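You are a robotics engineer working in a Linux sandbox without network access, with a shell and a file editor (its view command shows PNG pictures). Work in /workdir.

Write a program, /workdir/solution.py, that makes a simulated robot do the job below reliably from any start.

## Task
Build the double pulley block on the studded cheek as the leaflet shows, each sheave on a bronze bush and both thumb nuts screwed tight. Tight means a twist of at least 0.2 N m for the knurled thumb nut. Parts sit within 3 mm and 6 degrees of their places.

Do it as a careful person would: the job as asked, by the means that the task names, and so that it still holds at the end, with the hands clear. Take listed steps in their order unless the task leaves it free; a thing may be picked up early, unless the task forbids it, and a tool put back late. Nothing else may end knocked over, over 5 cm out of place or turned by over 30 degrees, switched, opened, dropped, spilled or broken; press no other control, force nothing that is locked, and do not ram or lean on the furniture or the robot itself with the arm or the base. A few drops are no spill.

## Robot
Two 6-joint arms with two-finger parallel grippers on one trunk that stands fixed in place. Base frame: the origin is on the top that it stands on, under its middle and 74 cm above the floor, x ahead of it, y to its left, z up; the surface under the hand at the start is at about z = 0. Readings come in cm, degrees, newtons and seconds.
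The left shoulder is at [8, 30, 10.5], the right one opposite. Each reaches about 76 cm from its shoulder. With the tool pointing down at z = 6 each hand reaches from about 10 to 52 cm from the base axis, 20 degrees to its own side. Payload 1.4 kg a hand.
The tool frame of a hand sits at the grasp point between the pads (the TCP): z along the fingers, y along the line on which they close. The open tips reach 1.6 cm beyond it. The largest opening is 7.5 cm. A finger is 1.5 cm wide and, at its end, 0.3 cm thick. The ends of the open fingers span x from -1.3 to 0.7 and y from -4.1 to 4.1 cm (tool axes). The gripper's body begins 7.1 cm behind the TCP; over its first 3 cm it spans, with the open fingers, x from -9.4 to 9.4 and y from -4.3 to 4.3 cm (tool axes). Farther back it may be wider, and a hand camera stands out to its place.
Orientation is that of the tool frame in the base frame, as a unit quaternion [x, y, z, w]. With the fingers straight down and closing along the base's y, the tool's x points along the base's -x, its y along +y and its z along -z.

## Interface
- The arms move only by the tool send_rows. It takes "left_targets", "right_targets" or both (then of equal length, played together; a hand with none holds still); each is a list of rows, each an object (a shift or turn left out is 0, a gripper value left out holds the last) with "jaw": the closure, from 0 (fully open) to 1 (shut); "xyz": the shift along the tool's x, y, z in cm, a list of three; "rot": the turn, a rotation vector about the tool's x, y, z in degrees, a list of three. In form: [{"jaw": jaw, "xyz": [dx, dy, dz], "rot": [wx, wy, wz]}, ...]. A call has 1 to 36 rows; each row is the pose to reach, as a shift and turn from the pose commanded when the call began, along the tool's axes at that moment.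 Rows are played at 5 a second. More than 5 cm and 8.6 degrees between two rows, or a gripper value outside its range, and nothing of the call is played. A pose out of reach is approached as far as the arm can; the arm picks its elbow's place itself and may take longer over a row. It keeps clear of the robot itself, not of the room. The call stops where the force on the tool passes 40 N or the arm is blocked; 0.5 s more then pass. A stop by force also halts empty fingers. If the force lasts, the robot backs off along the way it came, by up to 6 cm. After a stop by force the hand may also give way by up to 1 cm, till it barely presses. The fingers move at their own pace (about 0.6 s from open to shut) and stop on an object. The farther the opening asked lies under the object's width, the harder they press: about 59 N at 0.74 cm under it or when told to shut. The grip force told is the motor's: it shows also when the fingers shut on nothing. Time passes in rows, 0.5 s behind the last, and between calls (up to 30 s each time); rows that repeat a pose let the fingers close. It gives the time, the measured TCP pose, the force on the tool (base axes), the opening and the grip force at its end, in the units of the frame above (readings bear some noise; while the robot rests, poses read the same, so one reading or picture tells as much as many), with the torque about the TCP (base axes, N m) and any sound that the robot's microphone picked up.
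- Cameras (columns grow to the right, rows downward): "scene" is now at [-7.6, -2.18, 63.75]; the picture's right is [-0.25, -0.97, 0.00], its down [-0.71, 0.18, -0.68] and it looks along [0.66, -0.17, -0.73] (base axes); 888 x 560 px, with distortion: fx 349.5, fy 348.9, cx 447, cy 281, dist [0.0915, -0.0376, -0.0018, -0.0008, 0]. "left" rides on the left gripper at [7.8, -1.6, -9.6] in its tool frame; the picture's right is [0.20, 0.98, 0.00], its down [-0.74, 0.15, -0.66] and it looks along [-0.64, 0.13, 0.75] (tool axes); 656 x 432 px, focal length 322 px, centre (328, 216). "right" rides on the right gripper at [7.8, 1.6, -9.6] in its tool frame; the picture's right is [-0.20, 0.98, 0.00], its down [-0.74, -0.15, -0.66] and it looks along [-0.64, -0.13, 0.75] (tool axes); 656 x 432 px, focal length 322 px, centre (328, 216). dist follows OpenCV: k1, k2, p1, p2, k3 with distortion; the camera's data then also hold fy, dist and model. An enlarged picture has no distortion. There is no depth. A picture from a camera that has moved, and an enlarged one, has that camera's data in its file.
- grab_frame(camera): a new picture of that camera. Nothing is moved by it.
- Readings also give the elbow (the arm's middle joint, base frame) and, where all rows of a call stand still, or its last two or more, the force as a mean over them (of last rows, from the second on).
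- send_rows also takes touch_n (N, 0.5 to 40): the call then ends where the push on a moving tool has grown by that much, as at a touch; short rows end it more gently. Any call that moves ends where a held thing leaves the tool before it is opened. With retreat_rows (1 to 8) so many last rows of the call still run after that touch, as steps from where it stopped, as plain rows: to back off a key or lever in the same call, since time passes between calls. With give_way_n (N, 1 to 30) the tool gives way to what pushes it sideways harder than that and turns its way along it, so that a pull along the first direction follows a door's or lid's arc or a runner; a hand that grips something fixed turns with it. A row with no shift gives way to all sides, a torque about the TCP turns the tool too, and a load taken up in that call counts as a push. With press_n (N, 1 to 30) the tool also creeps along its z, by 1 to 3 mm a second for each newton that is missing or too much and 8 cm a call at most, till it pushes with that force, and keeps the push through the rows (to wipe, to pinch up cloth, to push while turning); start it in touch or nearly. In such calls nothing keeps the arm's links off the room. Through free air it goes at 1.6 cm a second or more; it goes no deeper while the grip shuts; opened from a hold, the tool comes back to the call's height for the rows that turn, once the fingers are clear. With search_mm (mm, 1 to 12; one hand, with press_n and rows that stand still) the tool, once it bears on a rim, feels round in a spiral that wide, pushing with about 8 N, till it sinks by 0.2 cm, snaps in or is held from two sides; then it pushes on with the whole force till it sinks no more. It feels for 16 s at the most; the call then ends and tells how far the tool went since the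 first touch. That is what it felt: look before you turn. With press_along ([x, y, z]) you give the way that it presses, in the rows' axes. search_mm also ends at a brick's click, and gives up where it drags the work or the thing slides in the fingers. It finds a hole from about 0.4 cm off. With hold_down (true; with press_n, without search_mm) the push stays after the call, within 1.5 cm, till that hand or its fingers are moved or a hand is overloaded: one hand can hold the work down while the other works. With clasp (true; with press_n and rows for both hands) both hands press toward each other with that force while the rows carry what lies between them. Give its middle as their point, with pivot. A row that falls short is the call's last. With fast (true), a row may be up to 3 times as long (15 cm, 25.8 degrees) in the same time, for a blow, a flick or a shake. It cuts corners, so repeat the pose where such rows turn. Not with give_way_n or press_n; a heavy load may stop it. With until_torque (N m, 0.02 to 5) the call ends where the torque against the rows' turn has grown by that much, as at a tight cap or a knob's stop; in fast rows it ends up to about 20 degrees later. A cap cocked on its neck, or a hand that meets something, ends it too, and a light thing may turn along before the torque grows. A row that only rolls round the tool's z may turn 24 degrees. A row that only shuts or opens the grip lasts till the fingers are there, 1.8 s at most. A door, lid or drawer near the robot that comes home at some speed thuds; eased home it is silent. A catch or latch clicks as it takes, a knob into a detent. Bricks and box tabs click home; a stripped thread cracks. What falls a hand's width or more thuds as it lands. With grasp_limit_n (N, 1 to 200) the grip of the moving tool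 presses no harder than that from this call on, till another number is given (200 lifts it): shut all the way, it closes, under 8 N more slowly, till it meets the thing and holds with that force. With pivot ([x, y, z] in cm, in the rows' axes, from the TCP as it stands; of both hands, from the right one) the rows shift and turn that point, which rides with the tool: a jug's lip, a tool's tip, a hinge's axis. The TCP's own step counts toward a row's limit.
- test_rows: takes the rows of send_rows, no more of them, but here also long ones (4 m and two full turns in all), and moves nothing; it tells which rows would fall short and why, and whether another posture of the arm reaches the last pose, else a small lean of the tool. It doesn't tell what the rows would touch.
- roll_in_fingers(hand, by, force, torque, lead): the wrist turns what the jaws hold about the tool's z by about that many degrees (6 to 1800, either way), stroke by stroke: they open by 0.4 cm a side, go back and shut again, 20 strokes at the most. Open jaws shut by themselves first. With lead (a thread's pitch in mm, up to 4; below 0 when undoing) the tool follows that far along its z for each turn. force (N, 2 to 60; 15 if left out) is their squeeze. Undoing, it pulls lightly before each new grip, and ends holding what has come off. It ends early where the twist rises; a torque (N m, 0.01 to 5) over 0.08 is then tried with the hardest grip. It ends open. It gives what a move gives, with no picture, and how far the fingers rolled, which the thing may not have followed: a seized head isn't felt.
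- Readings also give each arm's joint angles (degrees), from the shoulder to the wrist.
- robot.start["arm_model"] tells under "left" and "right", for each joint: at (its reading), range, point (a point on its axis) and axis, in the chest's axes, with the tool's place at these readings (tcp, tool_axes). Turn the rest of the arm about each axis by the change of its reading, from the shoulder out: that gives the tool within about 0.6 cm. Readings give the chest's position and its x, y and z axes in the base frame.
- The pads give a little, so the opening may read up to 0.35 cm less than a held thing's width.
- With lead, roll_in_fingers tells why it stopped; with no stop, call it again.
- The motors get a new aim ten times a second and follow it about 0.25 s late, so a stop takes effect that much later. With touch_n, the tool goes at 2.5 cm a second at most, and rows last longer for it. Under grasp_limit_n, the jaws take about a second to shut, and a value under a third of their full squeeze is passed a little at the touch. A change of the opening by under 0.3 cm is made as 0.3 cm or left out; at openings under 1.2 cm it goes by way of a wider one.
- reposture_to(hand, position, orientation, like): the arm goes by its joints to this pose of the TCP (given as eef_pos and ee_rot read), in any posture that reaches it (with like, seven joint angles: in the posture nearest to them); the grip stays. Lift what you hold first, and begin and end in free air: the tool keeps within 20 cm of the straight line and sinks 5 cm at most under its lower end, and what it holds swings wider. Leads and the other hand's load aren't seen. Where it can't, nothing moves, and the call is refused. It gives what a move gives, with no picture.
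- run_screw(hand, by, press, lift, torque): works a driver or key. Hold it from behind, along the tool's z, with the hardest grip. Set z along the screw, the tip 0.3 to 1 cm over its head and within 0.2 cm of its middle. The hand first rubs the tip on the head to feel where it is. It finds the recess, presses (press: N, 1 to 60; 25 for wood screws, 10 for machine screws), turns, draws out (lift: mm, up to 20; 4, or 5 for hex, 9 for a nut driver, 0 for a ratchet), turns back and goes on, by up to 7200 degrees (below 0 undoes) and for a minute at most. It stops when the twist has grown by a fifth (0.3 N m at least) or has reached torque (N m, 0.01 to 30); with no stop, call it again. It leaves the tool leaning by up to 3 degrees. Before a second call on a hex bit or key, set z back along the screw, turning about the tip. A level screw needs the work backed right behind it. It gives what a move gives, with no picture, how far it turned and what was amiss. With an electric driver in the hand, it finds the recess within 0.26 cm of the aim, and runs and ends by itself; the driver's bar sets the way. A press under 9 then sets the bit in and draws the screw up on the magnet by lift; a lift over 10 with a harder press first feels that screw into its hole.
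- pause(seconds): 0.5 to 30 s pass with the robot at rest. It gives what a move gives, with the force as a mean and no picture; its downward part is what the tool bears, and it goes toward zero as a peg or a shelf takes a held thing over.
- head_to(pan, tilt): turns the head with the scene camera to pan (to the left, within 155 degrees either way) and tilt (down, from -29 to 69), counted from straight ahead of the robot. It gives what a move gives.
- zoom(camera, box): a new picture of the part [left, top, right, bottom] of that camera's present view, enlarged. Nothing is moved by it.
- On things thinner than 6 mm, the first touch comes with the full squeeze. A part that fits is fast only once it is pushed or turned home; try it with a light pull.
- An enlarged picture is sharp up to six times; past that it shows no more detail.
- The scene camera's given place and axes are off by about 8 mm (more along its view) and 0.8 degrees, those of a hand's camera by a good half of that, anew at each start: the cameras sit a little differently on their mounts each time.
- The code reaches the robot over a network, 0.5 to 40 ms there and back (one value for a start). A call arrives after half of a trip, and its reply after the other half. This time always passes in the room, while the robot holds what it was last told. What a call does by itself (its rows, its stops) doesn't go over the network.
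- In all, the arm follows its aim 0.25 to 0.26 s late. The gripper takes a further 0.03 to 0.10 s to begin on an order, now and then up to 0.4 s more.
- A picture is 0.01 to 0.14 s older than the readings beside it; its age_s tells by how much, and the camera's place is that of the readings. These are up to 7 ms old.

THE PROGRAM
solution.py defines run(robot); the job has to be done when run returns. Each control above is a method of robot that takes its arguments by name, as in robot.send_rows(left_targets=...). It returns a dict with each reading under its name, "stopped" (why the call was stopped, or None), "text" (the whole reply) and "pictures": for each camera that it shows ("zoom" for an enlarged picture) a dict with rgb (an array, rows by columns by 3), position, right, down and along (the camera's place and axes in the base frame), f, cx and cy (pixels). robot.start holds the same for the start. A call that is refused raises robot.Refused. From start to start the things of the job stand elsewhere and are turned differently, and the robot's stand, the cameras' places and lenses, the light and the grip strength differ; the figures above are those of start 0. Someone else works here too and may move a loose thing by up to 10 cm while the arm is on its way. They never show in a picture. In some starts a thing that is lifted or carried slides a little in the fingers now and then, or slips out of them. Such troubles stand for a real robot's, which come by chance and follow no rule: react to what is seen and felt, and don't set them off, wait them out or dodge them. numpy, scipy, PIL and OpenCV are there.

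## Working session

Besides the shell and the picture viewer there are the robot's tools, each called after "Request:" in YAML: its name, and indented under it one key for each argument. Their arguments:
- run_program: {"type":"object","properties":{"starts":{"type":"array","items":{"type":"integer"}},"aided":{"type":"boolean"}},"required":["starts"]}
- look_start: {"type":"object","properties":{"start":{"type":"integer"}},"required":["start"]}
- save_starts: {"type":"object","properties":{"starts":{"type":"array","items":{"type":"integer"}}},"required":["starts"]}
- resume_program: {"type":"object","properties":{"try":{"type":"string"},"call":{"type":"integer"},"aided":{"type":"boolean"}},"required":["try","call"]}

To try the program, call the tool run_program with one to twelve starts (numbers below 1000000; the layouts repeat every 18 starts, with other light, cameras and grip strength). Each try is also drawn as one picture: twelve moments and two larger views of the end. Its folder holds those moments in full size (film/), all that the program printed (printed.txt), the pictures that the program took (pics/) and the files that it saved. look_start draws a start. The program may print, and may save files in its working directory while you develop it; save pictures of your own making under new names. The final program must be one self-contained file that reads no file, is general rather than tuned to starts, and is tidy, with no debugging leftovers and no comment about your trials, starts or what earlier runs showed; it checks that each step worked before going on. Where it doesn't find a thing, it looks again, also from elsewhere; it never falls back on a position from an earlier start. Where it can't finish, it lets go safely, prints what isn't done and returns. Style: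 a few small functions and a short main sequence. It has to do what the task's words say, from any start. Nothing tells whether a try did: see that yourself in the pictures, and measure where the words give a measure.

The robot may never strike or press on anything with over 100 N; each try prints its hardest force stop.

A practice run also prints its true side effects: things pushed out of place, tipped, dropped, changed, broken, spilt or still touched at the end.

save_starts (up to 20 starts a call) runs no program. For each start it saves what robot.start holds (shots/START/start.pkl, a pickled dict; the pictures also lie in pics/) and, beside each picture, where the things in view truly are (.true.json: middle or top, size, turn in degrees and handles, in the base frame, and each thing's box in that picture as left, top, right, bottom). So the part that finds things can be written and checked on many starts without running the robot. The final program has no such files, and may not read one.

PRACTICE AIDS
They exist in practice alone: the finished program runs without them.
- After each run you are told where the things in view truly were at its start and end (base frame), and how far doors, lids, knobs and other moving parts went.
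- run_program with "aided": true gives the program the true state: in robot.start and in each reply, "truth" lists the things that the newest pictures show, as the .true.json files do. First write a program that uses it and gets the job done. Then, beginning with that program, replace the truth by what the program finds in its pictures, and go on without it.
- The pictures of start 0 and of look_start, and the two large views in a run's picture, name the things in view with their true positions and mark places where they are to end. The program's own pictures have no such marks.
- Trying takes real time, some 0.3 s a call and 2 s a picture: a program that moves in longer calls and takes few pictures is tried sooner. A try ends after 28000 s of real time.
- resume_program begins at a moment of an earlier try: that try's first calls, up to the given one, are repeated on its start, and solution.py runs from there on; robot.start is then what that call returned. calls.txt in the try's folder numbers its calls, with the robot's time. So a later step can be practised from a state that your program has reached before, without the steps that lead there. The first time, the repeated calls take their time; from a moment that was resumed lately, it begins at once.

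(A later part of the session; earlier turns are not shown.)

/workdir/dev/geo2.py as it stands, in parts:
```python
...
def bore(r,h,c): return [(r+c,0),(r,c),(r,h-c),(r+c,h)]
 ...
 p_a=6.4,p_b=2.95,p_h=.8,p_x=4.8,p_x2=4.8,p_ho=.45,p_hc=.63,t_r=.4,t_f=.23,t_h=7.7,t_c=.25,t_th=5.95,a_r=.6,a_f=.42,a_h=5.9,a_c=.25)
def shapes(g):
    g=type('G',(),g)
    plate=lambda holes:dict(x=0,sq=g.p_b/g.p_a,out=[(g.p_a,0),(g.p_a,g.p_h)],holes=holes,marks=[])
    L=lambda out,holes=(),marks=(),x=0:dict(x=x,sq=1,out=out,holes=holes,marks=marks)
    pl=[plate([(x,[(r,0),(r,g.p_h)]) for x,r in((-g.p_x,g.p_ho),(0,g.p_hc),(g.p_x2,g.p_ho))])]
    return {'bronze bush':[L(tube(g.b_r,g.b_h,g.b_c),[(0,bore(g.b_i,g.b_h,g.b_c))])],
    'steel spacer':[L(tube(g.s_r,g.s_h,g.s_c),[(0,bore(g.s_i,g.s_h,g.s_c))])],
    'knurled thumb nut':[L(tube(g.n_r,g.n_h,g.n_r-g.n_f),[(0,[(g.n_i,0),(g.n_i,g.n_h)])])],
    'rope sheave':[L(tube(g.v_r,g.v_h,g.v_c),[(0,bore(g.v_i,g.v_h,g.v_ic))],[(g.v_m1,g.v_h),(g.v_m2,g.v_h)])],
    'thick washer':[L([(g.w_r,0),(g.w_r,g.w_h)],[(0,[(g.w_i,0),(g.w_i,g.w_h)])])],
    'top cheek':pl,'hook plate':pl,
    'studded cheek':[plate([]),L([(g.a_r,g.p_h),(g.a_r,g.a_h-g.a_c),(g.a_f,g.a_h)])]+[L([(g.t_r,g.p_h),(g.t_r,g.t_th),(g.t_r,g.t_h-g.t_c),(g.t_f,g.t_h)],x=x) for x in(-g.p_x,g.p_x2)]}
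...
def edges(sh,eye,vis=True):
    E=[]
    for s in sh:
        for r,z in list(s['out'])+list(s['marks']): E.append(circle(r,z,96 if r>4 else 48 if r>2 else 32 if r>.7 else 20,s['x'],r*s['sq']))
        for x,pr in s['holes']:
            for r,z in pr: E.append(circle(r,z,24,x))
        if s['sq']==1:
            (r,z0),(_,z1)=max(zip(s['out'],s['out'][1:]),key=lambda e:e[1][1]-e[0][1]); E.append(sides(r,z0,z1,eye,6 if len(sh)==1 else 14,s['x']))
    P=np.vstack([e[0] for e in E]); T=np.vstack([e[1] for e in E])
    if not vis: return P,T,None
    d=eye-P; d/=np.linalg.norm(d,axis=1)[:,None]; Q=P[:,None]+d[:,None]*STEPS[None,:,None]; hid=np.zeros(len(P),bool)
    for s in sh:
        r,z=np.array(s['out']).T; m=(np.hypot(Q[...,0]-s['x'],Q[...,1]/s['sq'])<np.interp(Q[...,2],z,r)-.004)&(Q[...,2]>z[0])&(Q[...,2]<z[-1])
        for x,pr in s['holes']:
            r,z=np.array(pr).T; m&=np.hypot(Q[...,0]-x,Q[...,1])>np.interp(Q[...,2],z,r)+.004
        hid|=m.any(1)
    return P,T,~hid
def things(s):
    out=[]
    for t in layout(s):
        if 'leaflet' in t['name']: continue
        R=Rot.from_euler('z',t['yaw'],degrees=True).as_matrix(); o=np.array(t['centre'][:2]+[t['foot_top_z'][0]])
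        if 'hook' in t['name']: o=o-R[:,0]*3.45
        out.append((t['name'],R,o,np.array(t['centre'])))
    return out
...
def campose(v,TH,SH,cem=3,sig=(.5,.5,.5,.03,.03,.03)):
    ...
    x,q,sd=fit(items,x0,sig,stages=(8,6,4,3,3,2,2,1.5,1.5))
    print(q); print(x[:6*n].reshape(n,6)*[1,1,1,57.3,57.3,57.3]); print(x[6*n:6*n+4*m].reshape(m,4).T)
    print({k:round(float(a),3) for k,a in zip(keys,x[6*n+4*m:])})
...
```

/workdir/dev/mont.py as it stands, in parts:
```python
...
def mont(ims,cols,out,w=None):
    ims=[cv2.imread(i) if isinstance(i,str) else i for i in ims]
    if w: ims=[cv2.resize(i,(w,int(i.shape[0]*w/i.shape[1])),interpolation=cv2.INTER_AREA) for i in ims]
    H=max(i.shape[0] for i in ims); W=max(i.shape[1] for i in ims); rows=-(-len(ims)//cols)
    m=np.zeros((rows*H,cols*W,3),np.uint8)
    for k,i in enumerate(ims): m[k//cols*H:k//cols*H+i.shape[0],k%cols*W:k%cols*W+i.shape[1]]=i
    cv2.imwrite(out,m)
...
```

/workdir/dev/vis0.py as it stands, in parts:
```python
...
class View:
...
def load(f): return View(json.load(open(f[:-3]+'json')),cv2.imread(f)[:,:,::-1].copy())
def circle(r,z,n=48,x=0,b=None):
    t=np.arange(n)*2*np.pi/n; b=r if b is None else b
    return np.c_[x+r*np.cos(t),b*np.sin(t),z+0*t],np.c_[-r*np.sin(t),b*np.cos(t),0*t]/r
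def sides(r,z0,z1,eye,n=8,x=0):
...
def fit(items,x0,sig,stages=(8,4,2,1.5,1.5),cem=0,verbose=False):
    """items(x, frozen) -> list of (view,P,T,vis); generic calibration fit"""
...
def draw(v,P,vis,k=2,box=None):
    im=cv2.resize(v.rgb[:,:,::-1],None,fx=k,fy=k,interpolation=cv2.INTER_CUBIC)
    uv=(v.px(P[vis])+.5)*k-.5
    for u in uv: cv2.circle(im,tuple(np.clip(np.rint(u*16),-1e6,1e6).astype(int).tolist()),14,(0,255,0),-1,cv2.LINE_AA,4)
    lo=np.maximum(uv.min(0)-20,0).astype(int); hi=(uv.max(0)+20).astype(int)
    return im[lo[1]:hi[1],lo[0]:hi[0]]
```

```bash
cd /workdir; python3 - <<'E'
s=open('dev/vis0.py').read()
s=s.replace("""    return np.c_[x+r*np.cos(t),b*np.sin(t),z+0*t],np.c_[-r*np.sin(t),b*np.cos(t),0*t]/r""","""    k=.172 if b!=r else 0; f=lambda t:np.c_[x+r*np.cos(t),b*np.sin(t)*(1-k*np.cos(t)**2),z+0*t]
    T=f(t+1e-3)-f(t); return f(t),T/np.linalg.norm(T,axis=1)[:,None]""")
open('dev/vis0.py','w').write(s)
s=open('dev/geo2.py').read()
s=s.replace("Q[...,1]/s['sq'])","Q[...,1]/s['sq']/(1-.172*(s['sq']!=1)*np.minimum((Q[...,0]/6.38)**2,1)))").replace("3.45","3.37")
s=s.replace("def shapes(g):","G.update({'b_r': 0.91, 'b_i': 0.621, 'b_c': 0.082, 'b_h': 1.8, 's_r': 0.8, 's_i': 0.44, 'n_r': 1.3, 'n_f': 1.2, 'n_i': 0.43, 'v_r': 2.65, 'v_m1': 2.14, 'v_m2': 1.35, 'v_i': 0.93, 'w_i': 0.44, 'p_a': 6.38, 'p_b': 2.945, 'p_x': 4.7, 'p_x2': 4.7, 'p_ho': 0.465, 'p_hc': 0.65, 't_f': 0.24, 't_c': 0.21, 't_th': 5.8, 'a_f': 0.4, 'a_h': 6.0, 'a_c': 0.27})\ndef shapes(g):")
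s=s.replace("print(q); print(x[:6*n].reshape(n,6)*[1,1,1,57.3,57.3,57.3]); print(x[6*n:6*n+4*m].reshape(m,4).T)","print(q)")
open('dev/geo2.py','w').write(s)
E
cat > dev/err1.py <<'E'
import sys; sys.path.insert(0,'/workdir/dev')
from geo2 import *
import glob
TH=things(0); SH=shapes(G)
for run in sys.argv[1:]:
    log=pickle.load(open(f'runs/{run}/log.pkl','rb')); fs=[f for f in sorted(glob.glob(f'runs/{run}/pics/*.png')) if '/000_' not in f]; out=[]
    for e,f in zip(log,fs):
        v=load(f); r=campose(v,TH,SH,sig=(.6,.6,.6,.04,.04,.04))
        if r is None: continue
        x,q,sd,n,_=r; e.update(x=x,fitq=q,sd=sd,vp=v.p,vR=v.R); e.pop('truth'); out.append(e)
    pickle.dump(out,open(f'runs/{run}/pnp.pkl','wb'))
E
export OMP_NUM_THREADS=1 OPENBLAS_NUM_THREADS=1; (python3 dev/geo2.py > /tmp/g2.txt &) ; time python3 dev/err1.py 005_start0 005_start18; sleep 20; tail -2 /tmp/g2.txt
cat > dev/err2.py <<'E'
import sys; sys.path.insert(0,'/workdir/dev')
import pickle,numpy as np,kin
from scipy.spatial.transform import Rotation as Rot
np.set_printoptions(precision=2,suppress=True,linewidth=170)
def jac(side,q):
    p,R,_=kin.fk(side,q); out=[]
    for k in range(6):
        d=q.copy(); d[k]+=.01; p2,R2,_=kin.fk(side,d); out.append(np.r_[(p2-p)*100,Rot.from_matrix(R2@R.T).as_rotvec(degrees=True)*100])
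    return np.array(out).T
for run in sys.argv[1:]:
  L=pickle.load(open(f'runs/{run}/pnp.pkl','rb'))
  for side in('right','left'):
    E=[e for e in L if e['side']==side and e['fitq']>.58 and e['sd'][:3].max()<.05]
    print(run,side,len(E))
    Y=[];A=[];Q=[]
    for e in E:
        q=np.delete(e['q'],2); J=jac(side,q); arm=e['vp']-e['p']; w=e['x'][3:]
        Y.append(np.r_[e['x'][:3]-np.cross(w,arm),np.degrees(w)]); Q.append(q)
        S=np.array([np.cross(np.radians(c),-arm) for c in e['R'].T]).T
        A.append(np.c_[J,np.vstack([e['R'],np.zeros((3,3))]),np.vstack([S,e['R']]),np.eye(6)[:,:3]])
    Y=np.array(Y);A=np.array(A); print(' mean tcp err',Y.mean(0),'sd',Y.std(0))
    W=np.array([1,1,1,.3,.3,.3])
    for name,cols in(('joints',range(6)),('mount',range(6,12)),('joints+mount',range(12)),('+base',range(15))):
        M=(A[:,:,list(cols)]*W[None,:,None]).reshape(-1,len(cols)); x=np.linalg.solve(M.T@M+np.eye(len(cols))*.003,M.T@(Y*W).ravel())
        r=Y-A[:,:,list(cols)]@x; print('  ',name,x,'res',r.std(0))
E
python3 dev/err2.py 005_start0 005_start18
```

```text
0.848498898806074
{'b_r': 0.91, 'b_i': 0.621, 'b_c': 0.082, 'b_h': 1.763, 's_r': 0.802, 's_i': 0.44, 's_c': 0.085, 's_h': 1.805, 'n_r': 1.299, 'n_f': 1.201, 'n_i': 0.431, 'n_h': 1.192, 'v_r': 2.646, 'v_c': 0.101, 'v_m1': 2.14, 'v_m2': 1.35, 'v_i': 0.928, 'v_ic': 0.123, 'v_h': 1.642, 'w_r': 1.151, 'w_i': 0.438, 'w_h': 0.249, 'p_a': 6.389, 'p_b': 2.937, 'p_h': 0.775, 'p_x': 4.699, 'p_x2': 4.695, 'p_ho': 0.463, 'p_hc': 0.652, 't_r': 0.396, 't_f': 0.239, 't_h': 7.705, 't_c': 0.211, 't_th': 5.782, 'a_r': 0.601, 'a_f': 0.402, 'a_h': 6.006, 'a_c': 0.269}
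005_start0 right 40
 mean tcp err [-0.12  0.34  0.12 -0.12 -0.63  0.83] sd [0.21 0.12 0.1  0.34 0.29 0.16]
   joints [ 0.81  0.1  -0.38 -0.09  0.46 -0.07] res [0.21 0.13 0.1  0.31 0.28 0.17]
   mount [-0.12  0.23 -0.01  0.3  -0.55 -0.92] res [0.1  0.13 0.09 0.17 0.15 0.18]
   joints+mount [ 0.53  0.03  0.52 -0.51  0.19  0.02 -0.17  0.12 -0.25  0.23 -0.56 -0.42] res [0.09 0.07 0.09 0.16 0.16 0.18]
   +base [ 0.06  0.04 -0.56  0.53  0.15 -0.4  -0.2   0.12 -0.22  0.2  -0.54 -0.46 -0.19  0.21 -0.44] res [0.07 0.06 0.09 0.16 0.15 0.18]
005_start0 left 23
 mean tcp err [ 0.42  0.05 -0.21  2.01  0.39 -3.47] sd [0.16 0.33 0.12 0.51 0.56 0.19]
   joints [ 0.02  1.91 -1.56  1.21  0.47 -3.61] res [0.21 0.23 0.17 0.31 0.21 0.2 ]
   mount [-0.42  0.84  0.08 -0.22  1.29  3.69] res [0.14 0.16 0.14 0.64 0.66 0.27]
   joints+mount [-0.12  1.29 -0.06  0.49  0.44 -1.94 -0.38  0.37 -0.3  -0.01 -0.15  1.81] res [0.09 0.14 0.14 0.29 0.19 0.2 ]
   +base [ 0.22  0.21 -0.02  1.71  0.49 -1.71 -0.44  0.37 -0.49 -0.03 -0.27  1.71  0.55 -0.32 -0.7 ] res [0.06 0.06 0.12 0.28 0.18 0.2 ]
005_start18 right 40
 mean tcp err [ 0.46  0.56 -0.28  0.17 -0.41  0.96] sd [0.61 0.61 0.19 0.19 0.39 0.18]
   joints [ 0.18  1.22 -0.7  -1.04 -0.01 -0.83] res [0.56 0.54 0.17 0.23 0.35 0.19]
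   mount [-0.95 -0.1   0.48 -0.27 -0.46 -0.97] res [0.09 0.16 0.09 0.18 0.17 0.2 ]
   joints+mount [ 0.51 -0.38  1.   -0.61  0.23 -0.18 -1.14 -0.14  0.27 -0.37 -0.44 -0.3 ] res [0.07 0.08 0.11 0.16 0.18 0.2 ]
   +base [ 0.06 -0.06 -0.38  0.36  0.19 -0.45 -1.15 -0.16  0.33 -0.39 -0.37 -0.47 -0.3   0.07 -0.39] res [0.07 0.06 0.09 0.16 0.16 0.19]
005_start18 left 23
 mean tcp err [-0.12  0.87 -0.31  2.21  0.35 -3.99] sd [0.55 0.35 0.19 0.59 0.63 0.2 ]
   joints [-0.26 -0.21  0.96  1.07  0.47 -4.4 ] res [0.31 0.39 0.15 0.3  0.18 0.19]
   mount [ 0.88  0.95  0.   -0.26  1.49  4.25] res [0.16 0.16 0.15 0.61 0.66 0.24]
   joints+mount [-0.24  1.16 -0.16  0.65  0.51 -2.23  0.88  0.37 -0.27  0.04  0.09  2.2 ] res [0.08 0.14 0.13 0.31 0.19 0.18]
   +base [ 0.2   0.18 -0.09  1.71  0.57 -2.08  0.82  0.34 -0.45  0.01 -0.01  1.91  0.55 -0.23 -0.63] res [0.06 0.07 0.12 0.31 0.18 0.19]
real	3m11.116s
user	2m55.989s
sys	0m13.584s
```

```bash
cd /workdir
cat > dev/fing.py <<'E'
import sys; sys.path.insert(0,'/workdir/dev')
from vis0 import *; from mont import mont
import pickle
obs=[]
def add(pic,p,R,op,g):
    v=View(pic); v.p=(v.p-p)@R; v.R=R.T@v.R; obs.append((v,op/2,g))
g=0
for s in range(18):
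    d=pickle.load(open(f'shots/{s}/start.pkl','rb'))
    for side in('right','left'):
        add(d['pictures'][side],np.array(d[side+'_eef_pos']),Rot.from_quat(d[side+'_ee_rot']).as_matrix(),d[side+'_opening'],g); g+=1
print(np.array([o[0].p for o in obs[:8]]).T, [o[0].f[0] for o in obs[:12]])
ZB=np.array([1.35,.7,0,-1,-2,-3]); ZT=np.array([1.35,.7,0,-.7,-1.5,-2.5,-3.5])
sh0=np.r_[[-.72,-1.35,-2,-3.05,-4.2,-5.4],[.25,.4,.6,.9,1.3,1.9,2.5],.6]
def poly(K,n):
    t=np.linspace(0,len(K)-1,n); f=lambda t:np.c_[tuple(np.interp(t,range(len(K)),K[:,i]) for i in range(3))]
    T=f(t+.01)-f(t-.01); return f(t),T/np.linalg.norm(T,axis=1)[:,None]
def model(sh,w):
    E=[]
    for s in(-1,1):
        E+=[poly(np.c_[sh[:6],0*ZB+s*w,ZB],30),poly(np.c_[0*ZT+sh[13],s*(w+sh[6:13]),ZT],30),poly(np.array([[-.4,s*w,1.6],[.3,s*w,1.6]]),8),poly(np.array([[sh[13]-.1,s*(w+.06),1.6],[sh[13]-.1,s*(w+.14),1.6]]),4)]
    return np.vstack([e[0] for e in E]),np.vstack([e[1] for e in E])
def one(v,w,x,sh):
    P,T=model(sh,w); D=Rot.from_rotvec(x[3:]).as_matrix(); return (v,(P-v.p-x[:3])@D+v.p,T@D,np.ones(len(P),bool))
sig=[.4,.4,.4,.008,.008,.008]; sh=sh0
for rep in range(2):
    X=[]
    for v,w,g in obs:
        x,q,sd=fit(lambda x:[one(v,w,x,sh)],np.zeros(6),sig,cem=2,stages=(3,2)); X.append(x)
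    X=np.array(X); n=len(X)
    x,q,sd=fit(lambda x:[one(v,w,x[6*g:6*g+6],x[6*n:]) for v,w,g in obs],np.r_[X.ravel(),sh],np.r_[sig*n,[.2]*13,.03],stages=(5,3,2,1.5))
    sh=x[6*n:]; X=x[:6*n].reshape(n,6)*[1,1,1,57.3,57.3,57.3]; print(q,sh); print('right',X[0::2].mean(0),X[0::2].std(0),'\nleft',X[1::2].mean(0),X[1::2].std(0)); print(X[:2],sd[:6])
ims=[]
for v,w,g in obs[:4]:
    _,P,T,V=one(v,w,x[6*g:6*g+6],sh); ims.append(draw(v,P,V,2))
mont(ims,2,'/tmp/m.png')
E
time python3 dev/fing.py
```

```text
[[ 7.812  7.856  7.931  7.775  7.797  7.793  7.848  7.786]
 [ 1.489 -1.559  1.637 -1.609  1.752 -1.671  1.744 -1.678]
 [-9.604 -9.61  -9.617 -9.596 -9.622 -9.619 -9.597 -9.652]] [np.float64(321.5), np.float64(321.5), np.float64(321.5), np.float64(321.5), np.float64(321.5), np.float64(321.5), np.float64(321.5), np.float64(321.5), np.float64(321.5), np.float64(321.5), np.float64(321.5), np.float64(321.5)]
0.8553240740740741 [-0.824 -1.402 -1.98  -2.648 -3.349 -4.05   0.242  0.367  0.496  0.614  0.834  1.291  2.389  0.567]
right [-0.157 -0.015 -0.021 -0.276 -0.395  0.018] [0.355 0.245 0.486 0.37  0.409 0.264] 
left [-0.124 -0.09   0.138  0.04  -0.421 -0.149] [0.341 0.183 0.296 0.198 0.326 0.31 ]
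[[-0.224  0.311  0.035 -0.045 -0.886  0.179]
 [-0.479 -0.019  0.127 -0.058 -0.94  -0.191]] [0.037 0.054 0.028 0.003 0.003 0.003]
0.8684413580246914 [-0.81  -1.397 -1.977 -2.654 -3.37  -4.073  0.247  0.37   0.498  0.612  0.828  1.273  2.243  0.571]
right [-0.185  0.029 -0.032 -0.058 -0.187  0.046] [0.364 0.224 0.498 0.247 0.23  0.228] 
left [-0.147 -0.109  0.118 -0.045 -0.246 -0.166] [0.344 0.185 0.28  0.196 0.319 0.344]
[[-0.251  0.329  0.018 -0.001 -0.726  0.243]
 [-0.557 -0.025  0.055 -0.096 -0.43  -0.189]] [0.037 0.052 0.027 0.002 0.003 0.003]
real	2m8.184s
user	2m21.004s
sys	0m1.853s
```

View /tmp/m.png

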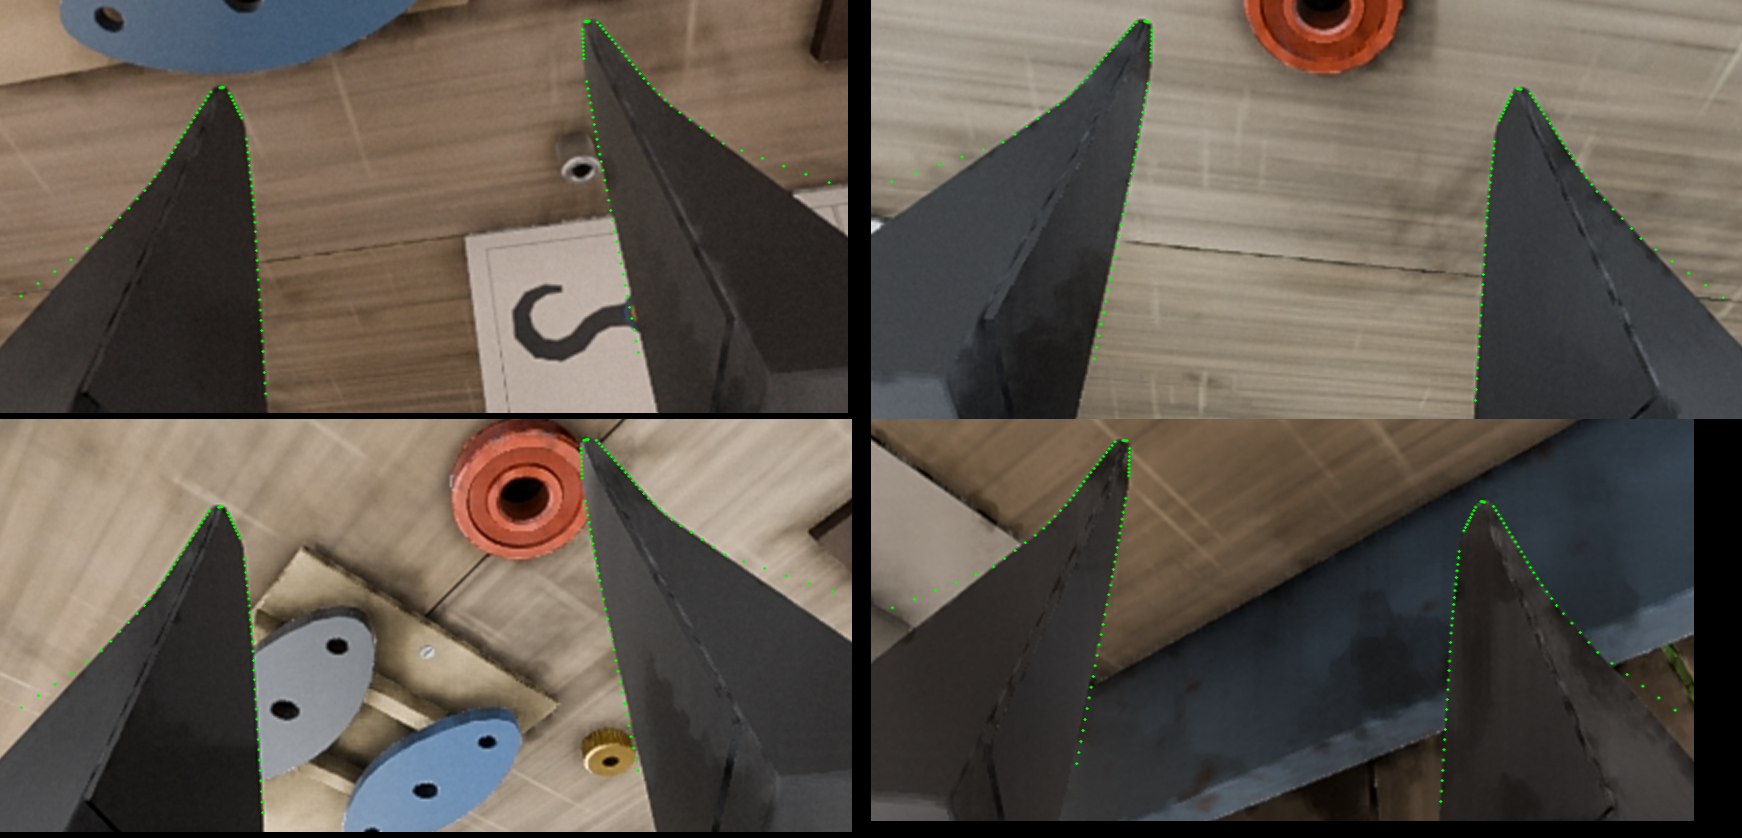

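```bash
cd /workdir; ls dev runs; cat dev/base.py dev/kin.py dev/lay.py
```

```text
dev:
__pycache__
base.py
err1.py
err2.py
fing.py
geo1.py
geo2.py
geo3.py
geo4.py
kin.py
kin0.py
lay.py
mont.py
ov.py
vis0.py

runs:
002_start0
003_start0
004_start14
004_start25
004_start7
004_start8
005_start0
005_start18
006_start0
007_start0
008_start0
import time, pickle, os
import numpy as np, cv2
from scipy.spatial.transform import Rotation as Rot
np.set_printoptions(precision=2, suppress=True, linewidth=160)
def down(yaw=0., lean=0.):
    """tool down; yaw: heading of -x tool; lean: outward"""
    return (Rot.from_euler('z', yaw, degrees=True)*Rot.from_euler('y', 180-lean, degrees=True)).as_matrix()
class Arm:
    def __init__(s, robot, side):
        s.robot, s.side = robot, side
        s.take(robot.start)
        s.cp, s.cR = s.p.copy(), s.R.copy()
    def take(s, r):
        s.r=r
        s.p=np.array(r[s.side+'_eef_pos']); s.R=Rot.from_quat(r[s.side+'_ee_rot']).as_matrix()
        s.q=np.array(r[s.side+'_joint angles']); s.f=np.array(r[s.side+'_ft_force']); s.open=r[s.side+'_opening']
    def go(s, p, R=None, jaw=None, step=3., hold=0, **kw):
        R = s.cR if R is None else R
        d=s.cR.T@(np.array(p)-s.cp); w=Rot.from_matrix(s.cR.T@R).as_rotvec(degrees=True)
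        n=int(max(1,np.ceil(np.linalg.norm(d)/step),np.ceil(np.linalg.norm(w)/8)))
        rows=[dict(xyz=(d*k/n).tolist(), rot=(w*k/n).tolist()) for k in range(1,n+1)]
        rows+= [dict(rows[-1]) for _ in range(hold)]
        if jaw is not None:
            for r in rows: r['jaw']=jaw
        r=s.robot.send_rows(**{s.side+'_targets':rows}, **kw)
        s.take(r); s.cp=np.array(p,float); s.cR=R
        return r
    def err(s):
        return np.r_[s.p-s.cp, Rot.from_matrix(s.R@s.cR.T).as_rotvec(degrees=True)]
    def to(s, p, R=None, jaw=None, step=3., hold=0, **kw):
        R = s.R if R is None else R
        s.cp,s.cR=s.p.copy(),s.R.copy()
        return s.go(p,R,jaw,step,hold,**kw)
class Cam:
    def __init__(s,d):
        s.d=d; s.rgb=d.get('rgb'); s.p=np.array(d['position'],float); s.R=np.array([d['right'],d['down'],d['along']],float).T
        s.K=np.array([[d['f'],0,d['cx']],[0,d.get('fy',d['f']),d['cy']],[0,0,1.]]); s.dist=np.array(d.get('dist',[0]*5),float)
    def px(s,P):
        P=np.asarray(P,float); c=(P.reshape(-1,3)-s.p)@s.R
        return cv2.projectPoints(c,np.zeros(3),np.zeros(3),s.K,s.dist)[0].reshape(P.shape[:-1]+(2,))
    def ray(s,uv):
        uv=np.asarray(uv,float); n=cv2.undistortPoints(uv.reshape(-1,1,2),s.K,s.dist).reshape(-1,2)
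        return (np.c_[n,np.ones(len(n))]@s.R.T).reshape(uv.shape[:-1]+(3,))
    def at(s,uv,z):
        r=s.ray(uv); return s.p+r*((z-s.p[2])/r[...,2])[...,None]
def zoom_at(robot,name,cam,P,k):
    u,v=cam.px(P); h,w=cam.rgb.shape[:2]; a,b=w/k/2,h/k/2
    u=np.clip(u,a,w-a); v=np.clip(v,b,h-b)
    return Cam(robot.zoom(camera=name,box=[float(u-a),float(v-b),float(u+a),float(v+b)])['pictures']['zoom'])
import numpy as np
from scipy.spatial.transform import Rotation as Rot
BASE={'left':np.array([6.,30.,10.5]),'right':np.array([6.,-30.,10.5])}
SIGN={'left':-1,'right':1}
LIM=np.array([[-148,173],[-88,118],[2,175],[-88,88],[2,178],[-118,118]],float)
def rot(a,d): return Rot.from_euler(a,d,degrees=True).as_matrix()
def fk(side,q):
    s=SIGN[side]
    R1=rot('z',s*q[0]); sh=BASE[side]+R1@[2,0,0]
    R2=R1@rot('y',q[1]); el=sh+R2@[0,0,26.4]
    R3=R2@rot('y',q[2]-90); j4=el+R3@[24.5,0,6.]
    R4=R3@rot('y',q[3]-90); w=j4+R4@[0,0,-7.4]
    R6=R4@rot('x',-s*(q[4]-90))@rot('z',-s*q[5])@rot('y',180)
    return w+R6@[4.4,0,16.63],R6,(sh,el,j4,w)
def ik(side,p,R):
    s=SIGN[side]
    w=np.asarray(p)-R@[4.4,0,16.63]-BASE[side]
    a=np.degrees(np.arctan2(w[1],w[0]))
    M=rot('z',-a)@R@rot('y',180)
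    pitch,x,z=Rot.from_matrix(M).as_euler('YXZ',degrees=True)
    u=np.hypot(w[0],w[1])-2+7.4*np.sin(np.radians(pitch)); v=w[2]+7.4*np.cos(np.radians(pitch))
    d=np.hypot(u,v); L=np.hypot(24.5,6)
    if d>26.4+L-0.01 or d<3: return None
    q2=np.degrees(np.arctan2(u,v)-np.arccos((d*d+26.4**2-L*L)/(2*d*26.4)))
    q3=180-np.degrees(np.arccos((26.4**2+L*L-d*d)/(2*26.4*L)))+np.degrees(np.arctan2(6,24.5))
    return np.array([s*a,q2,q3,pitch+180-q2-q3,90-s*x,-s*z])
def margin(side,p,R):
    q=ik(side,p,R)
    if q is None: return -99
    return min((q-LIM[:,0]).min(),(LIM[:,1]-q).min(),q[2]-20)
if __name__=='__main__':
    np.set_printoptions(precision=2,suppress=True,linewidth=200)
    for side,q in(('left',[0.4, 25.2, 75.8, 79.8, 89.8, 0.4]),('right',[52.6,30.3,62.6,86.9,89.8,-16.9]),('left',[20,30,60,50,70,40]),('right',[20,30,60,50,70,40])):
        p,R,_=fk(side,q); print(p,Rot.from_matrix(R).as_quat(),ik(side,p,R))
    import pickle,kin0
    d=pickle.load(open('shots/0/start.pkl','rb'))
    for side in BASE: print(kin0.fk(d['arm_model'][side],[20,30,0,60,50,70,40])[:2],fk(side,[20,30,60,50,70,40])[:2])
    for roll in (0,45,90,110):
      print('roll',roll)
      for z in (1.5,4,7,9,11,14):
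        row=[]
        for r in range(10,76,4):
            b='  -'
            for lean in range(0,70,1):
                R=rot('y',-lean)@rot('z',roll)@rot('y',180)
                if margin('right',[6+r,-30,z],R)>1: b='%3d'%lean;break
            row.append(b)
        print('%4.1f'%z,' '.join(row))
    print('    ',' '.join('%3d'%r for r in range(10,76,4)))
import json,pickle,numpy as np
def layout(s):
    t={}
    for c in ('scene','left','right'):
        for x in json.load(open(f'/workdir/shots/{s}/pics/000_{c}.true.json'))['things']:
            t[(x['name'],tuple(x['centre']))]=x
    return [x for k,x in sorted(t.items())]
if __name__=='__main__':
  for s in range(18):
    L=layout(s); out=[]
    ch=[x for x in L if x['name']=='studded cheek'][0]
    lf=[x for x in L if 'leaflet' in x['name']][0]
    a=np.radians(lf['yaw']); u=np.array([np.cos(a),np.sin(a)]); n=np.array([-u[1],u[0]])
    for x in L:
        c=np.array(x['centre'][:2]); dl=np.hypot(*(c-[6,30])); dr=np.hypot(*(c-[6,-30]))
        if 'leaflet' in x['name']: continue
        e=c-lf['centre'][:2]; lu,ln=e@u,e@n
        dleaf=np.hypot(max(abs(lu)-21,0),max(abs(ln)-9.6,0))
        near=min(np.hypot(*(c-y['centre'][:2])) for y in L if y is not x and 'leaflet' not in y['name'])
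        fl=[]
        if min(dl,dr)>47 or min(dl,dr)<16 or x is ch: fl.append(f'L{dl:.0f}R{dr:.0f}')
        if dleaf<9: fl.append(f'leaf{dleaf:.0f}')
        if near<5.5 and 'washer' not in x['name']: fl.append(f'near{near:.1f}')
        if np.hypot(*c)<14: fl.append(f'pole{np.hypot(*c):.0f}')
        if 'washer' in x['name']: fl.append(f"z{x['centre'][2]}t{x['tilt']}")
        if fl: out.append(('BASE' if x is ch else x['name'].split()[-1][:4])+':'+','.join(fl))
    print(s,' '.join(out))
```

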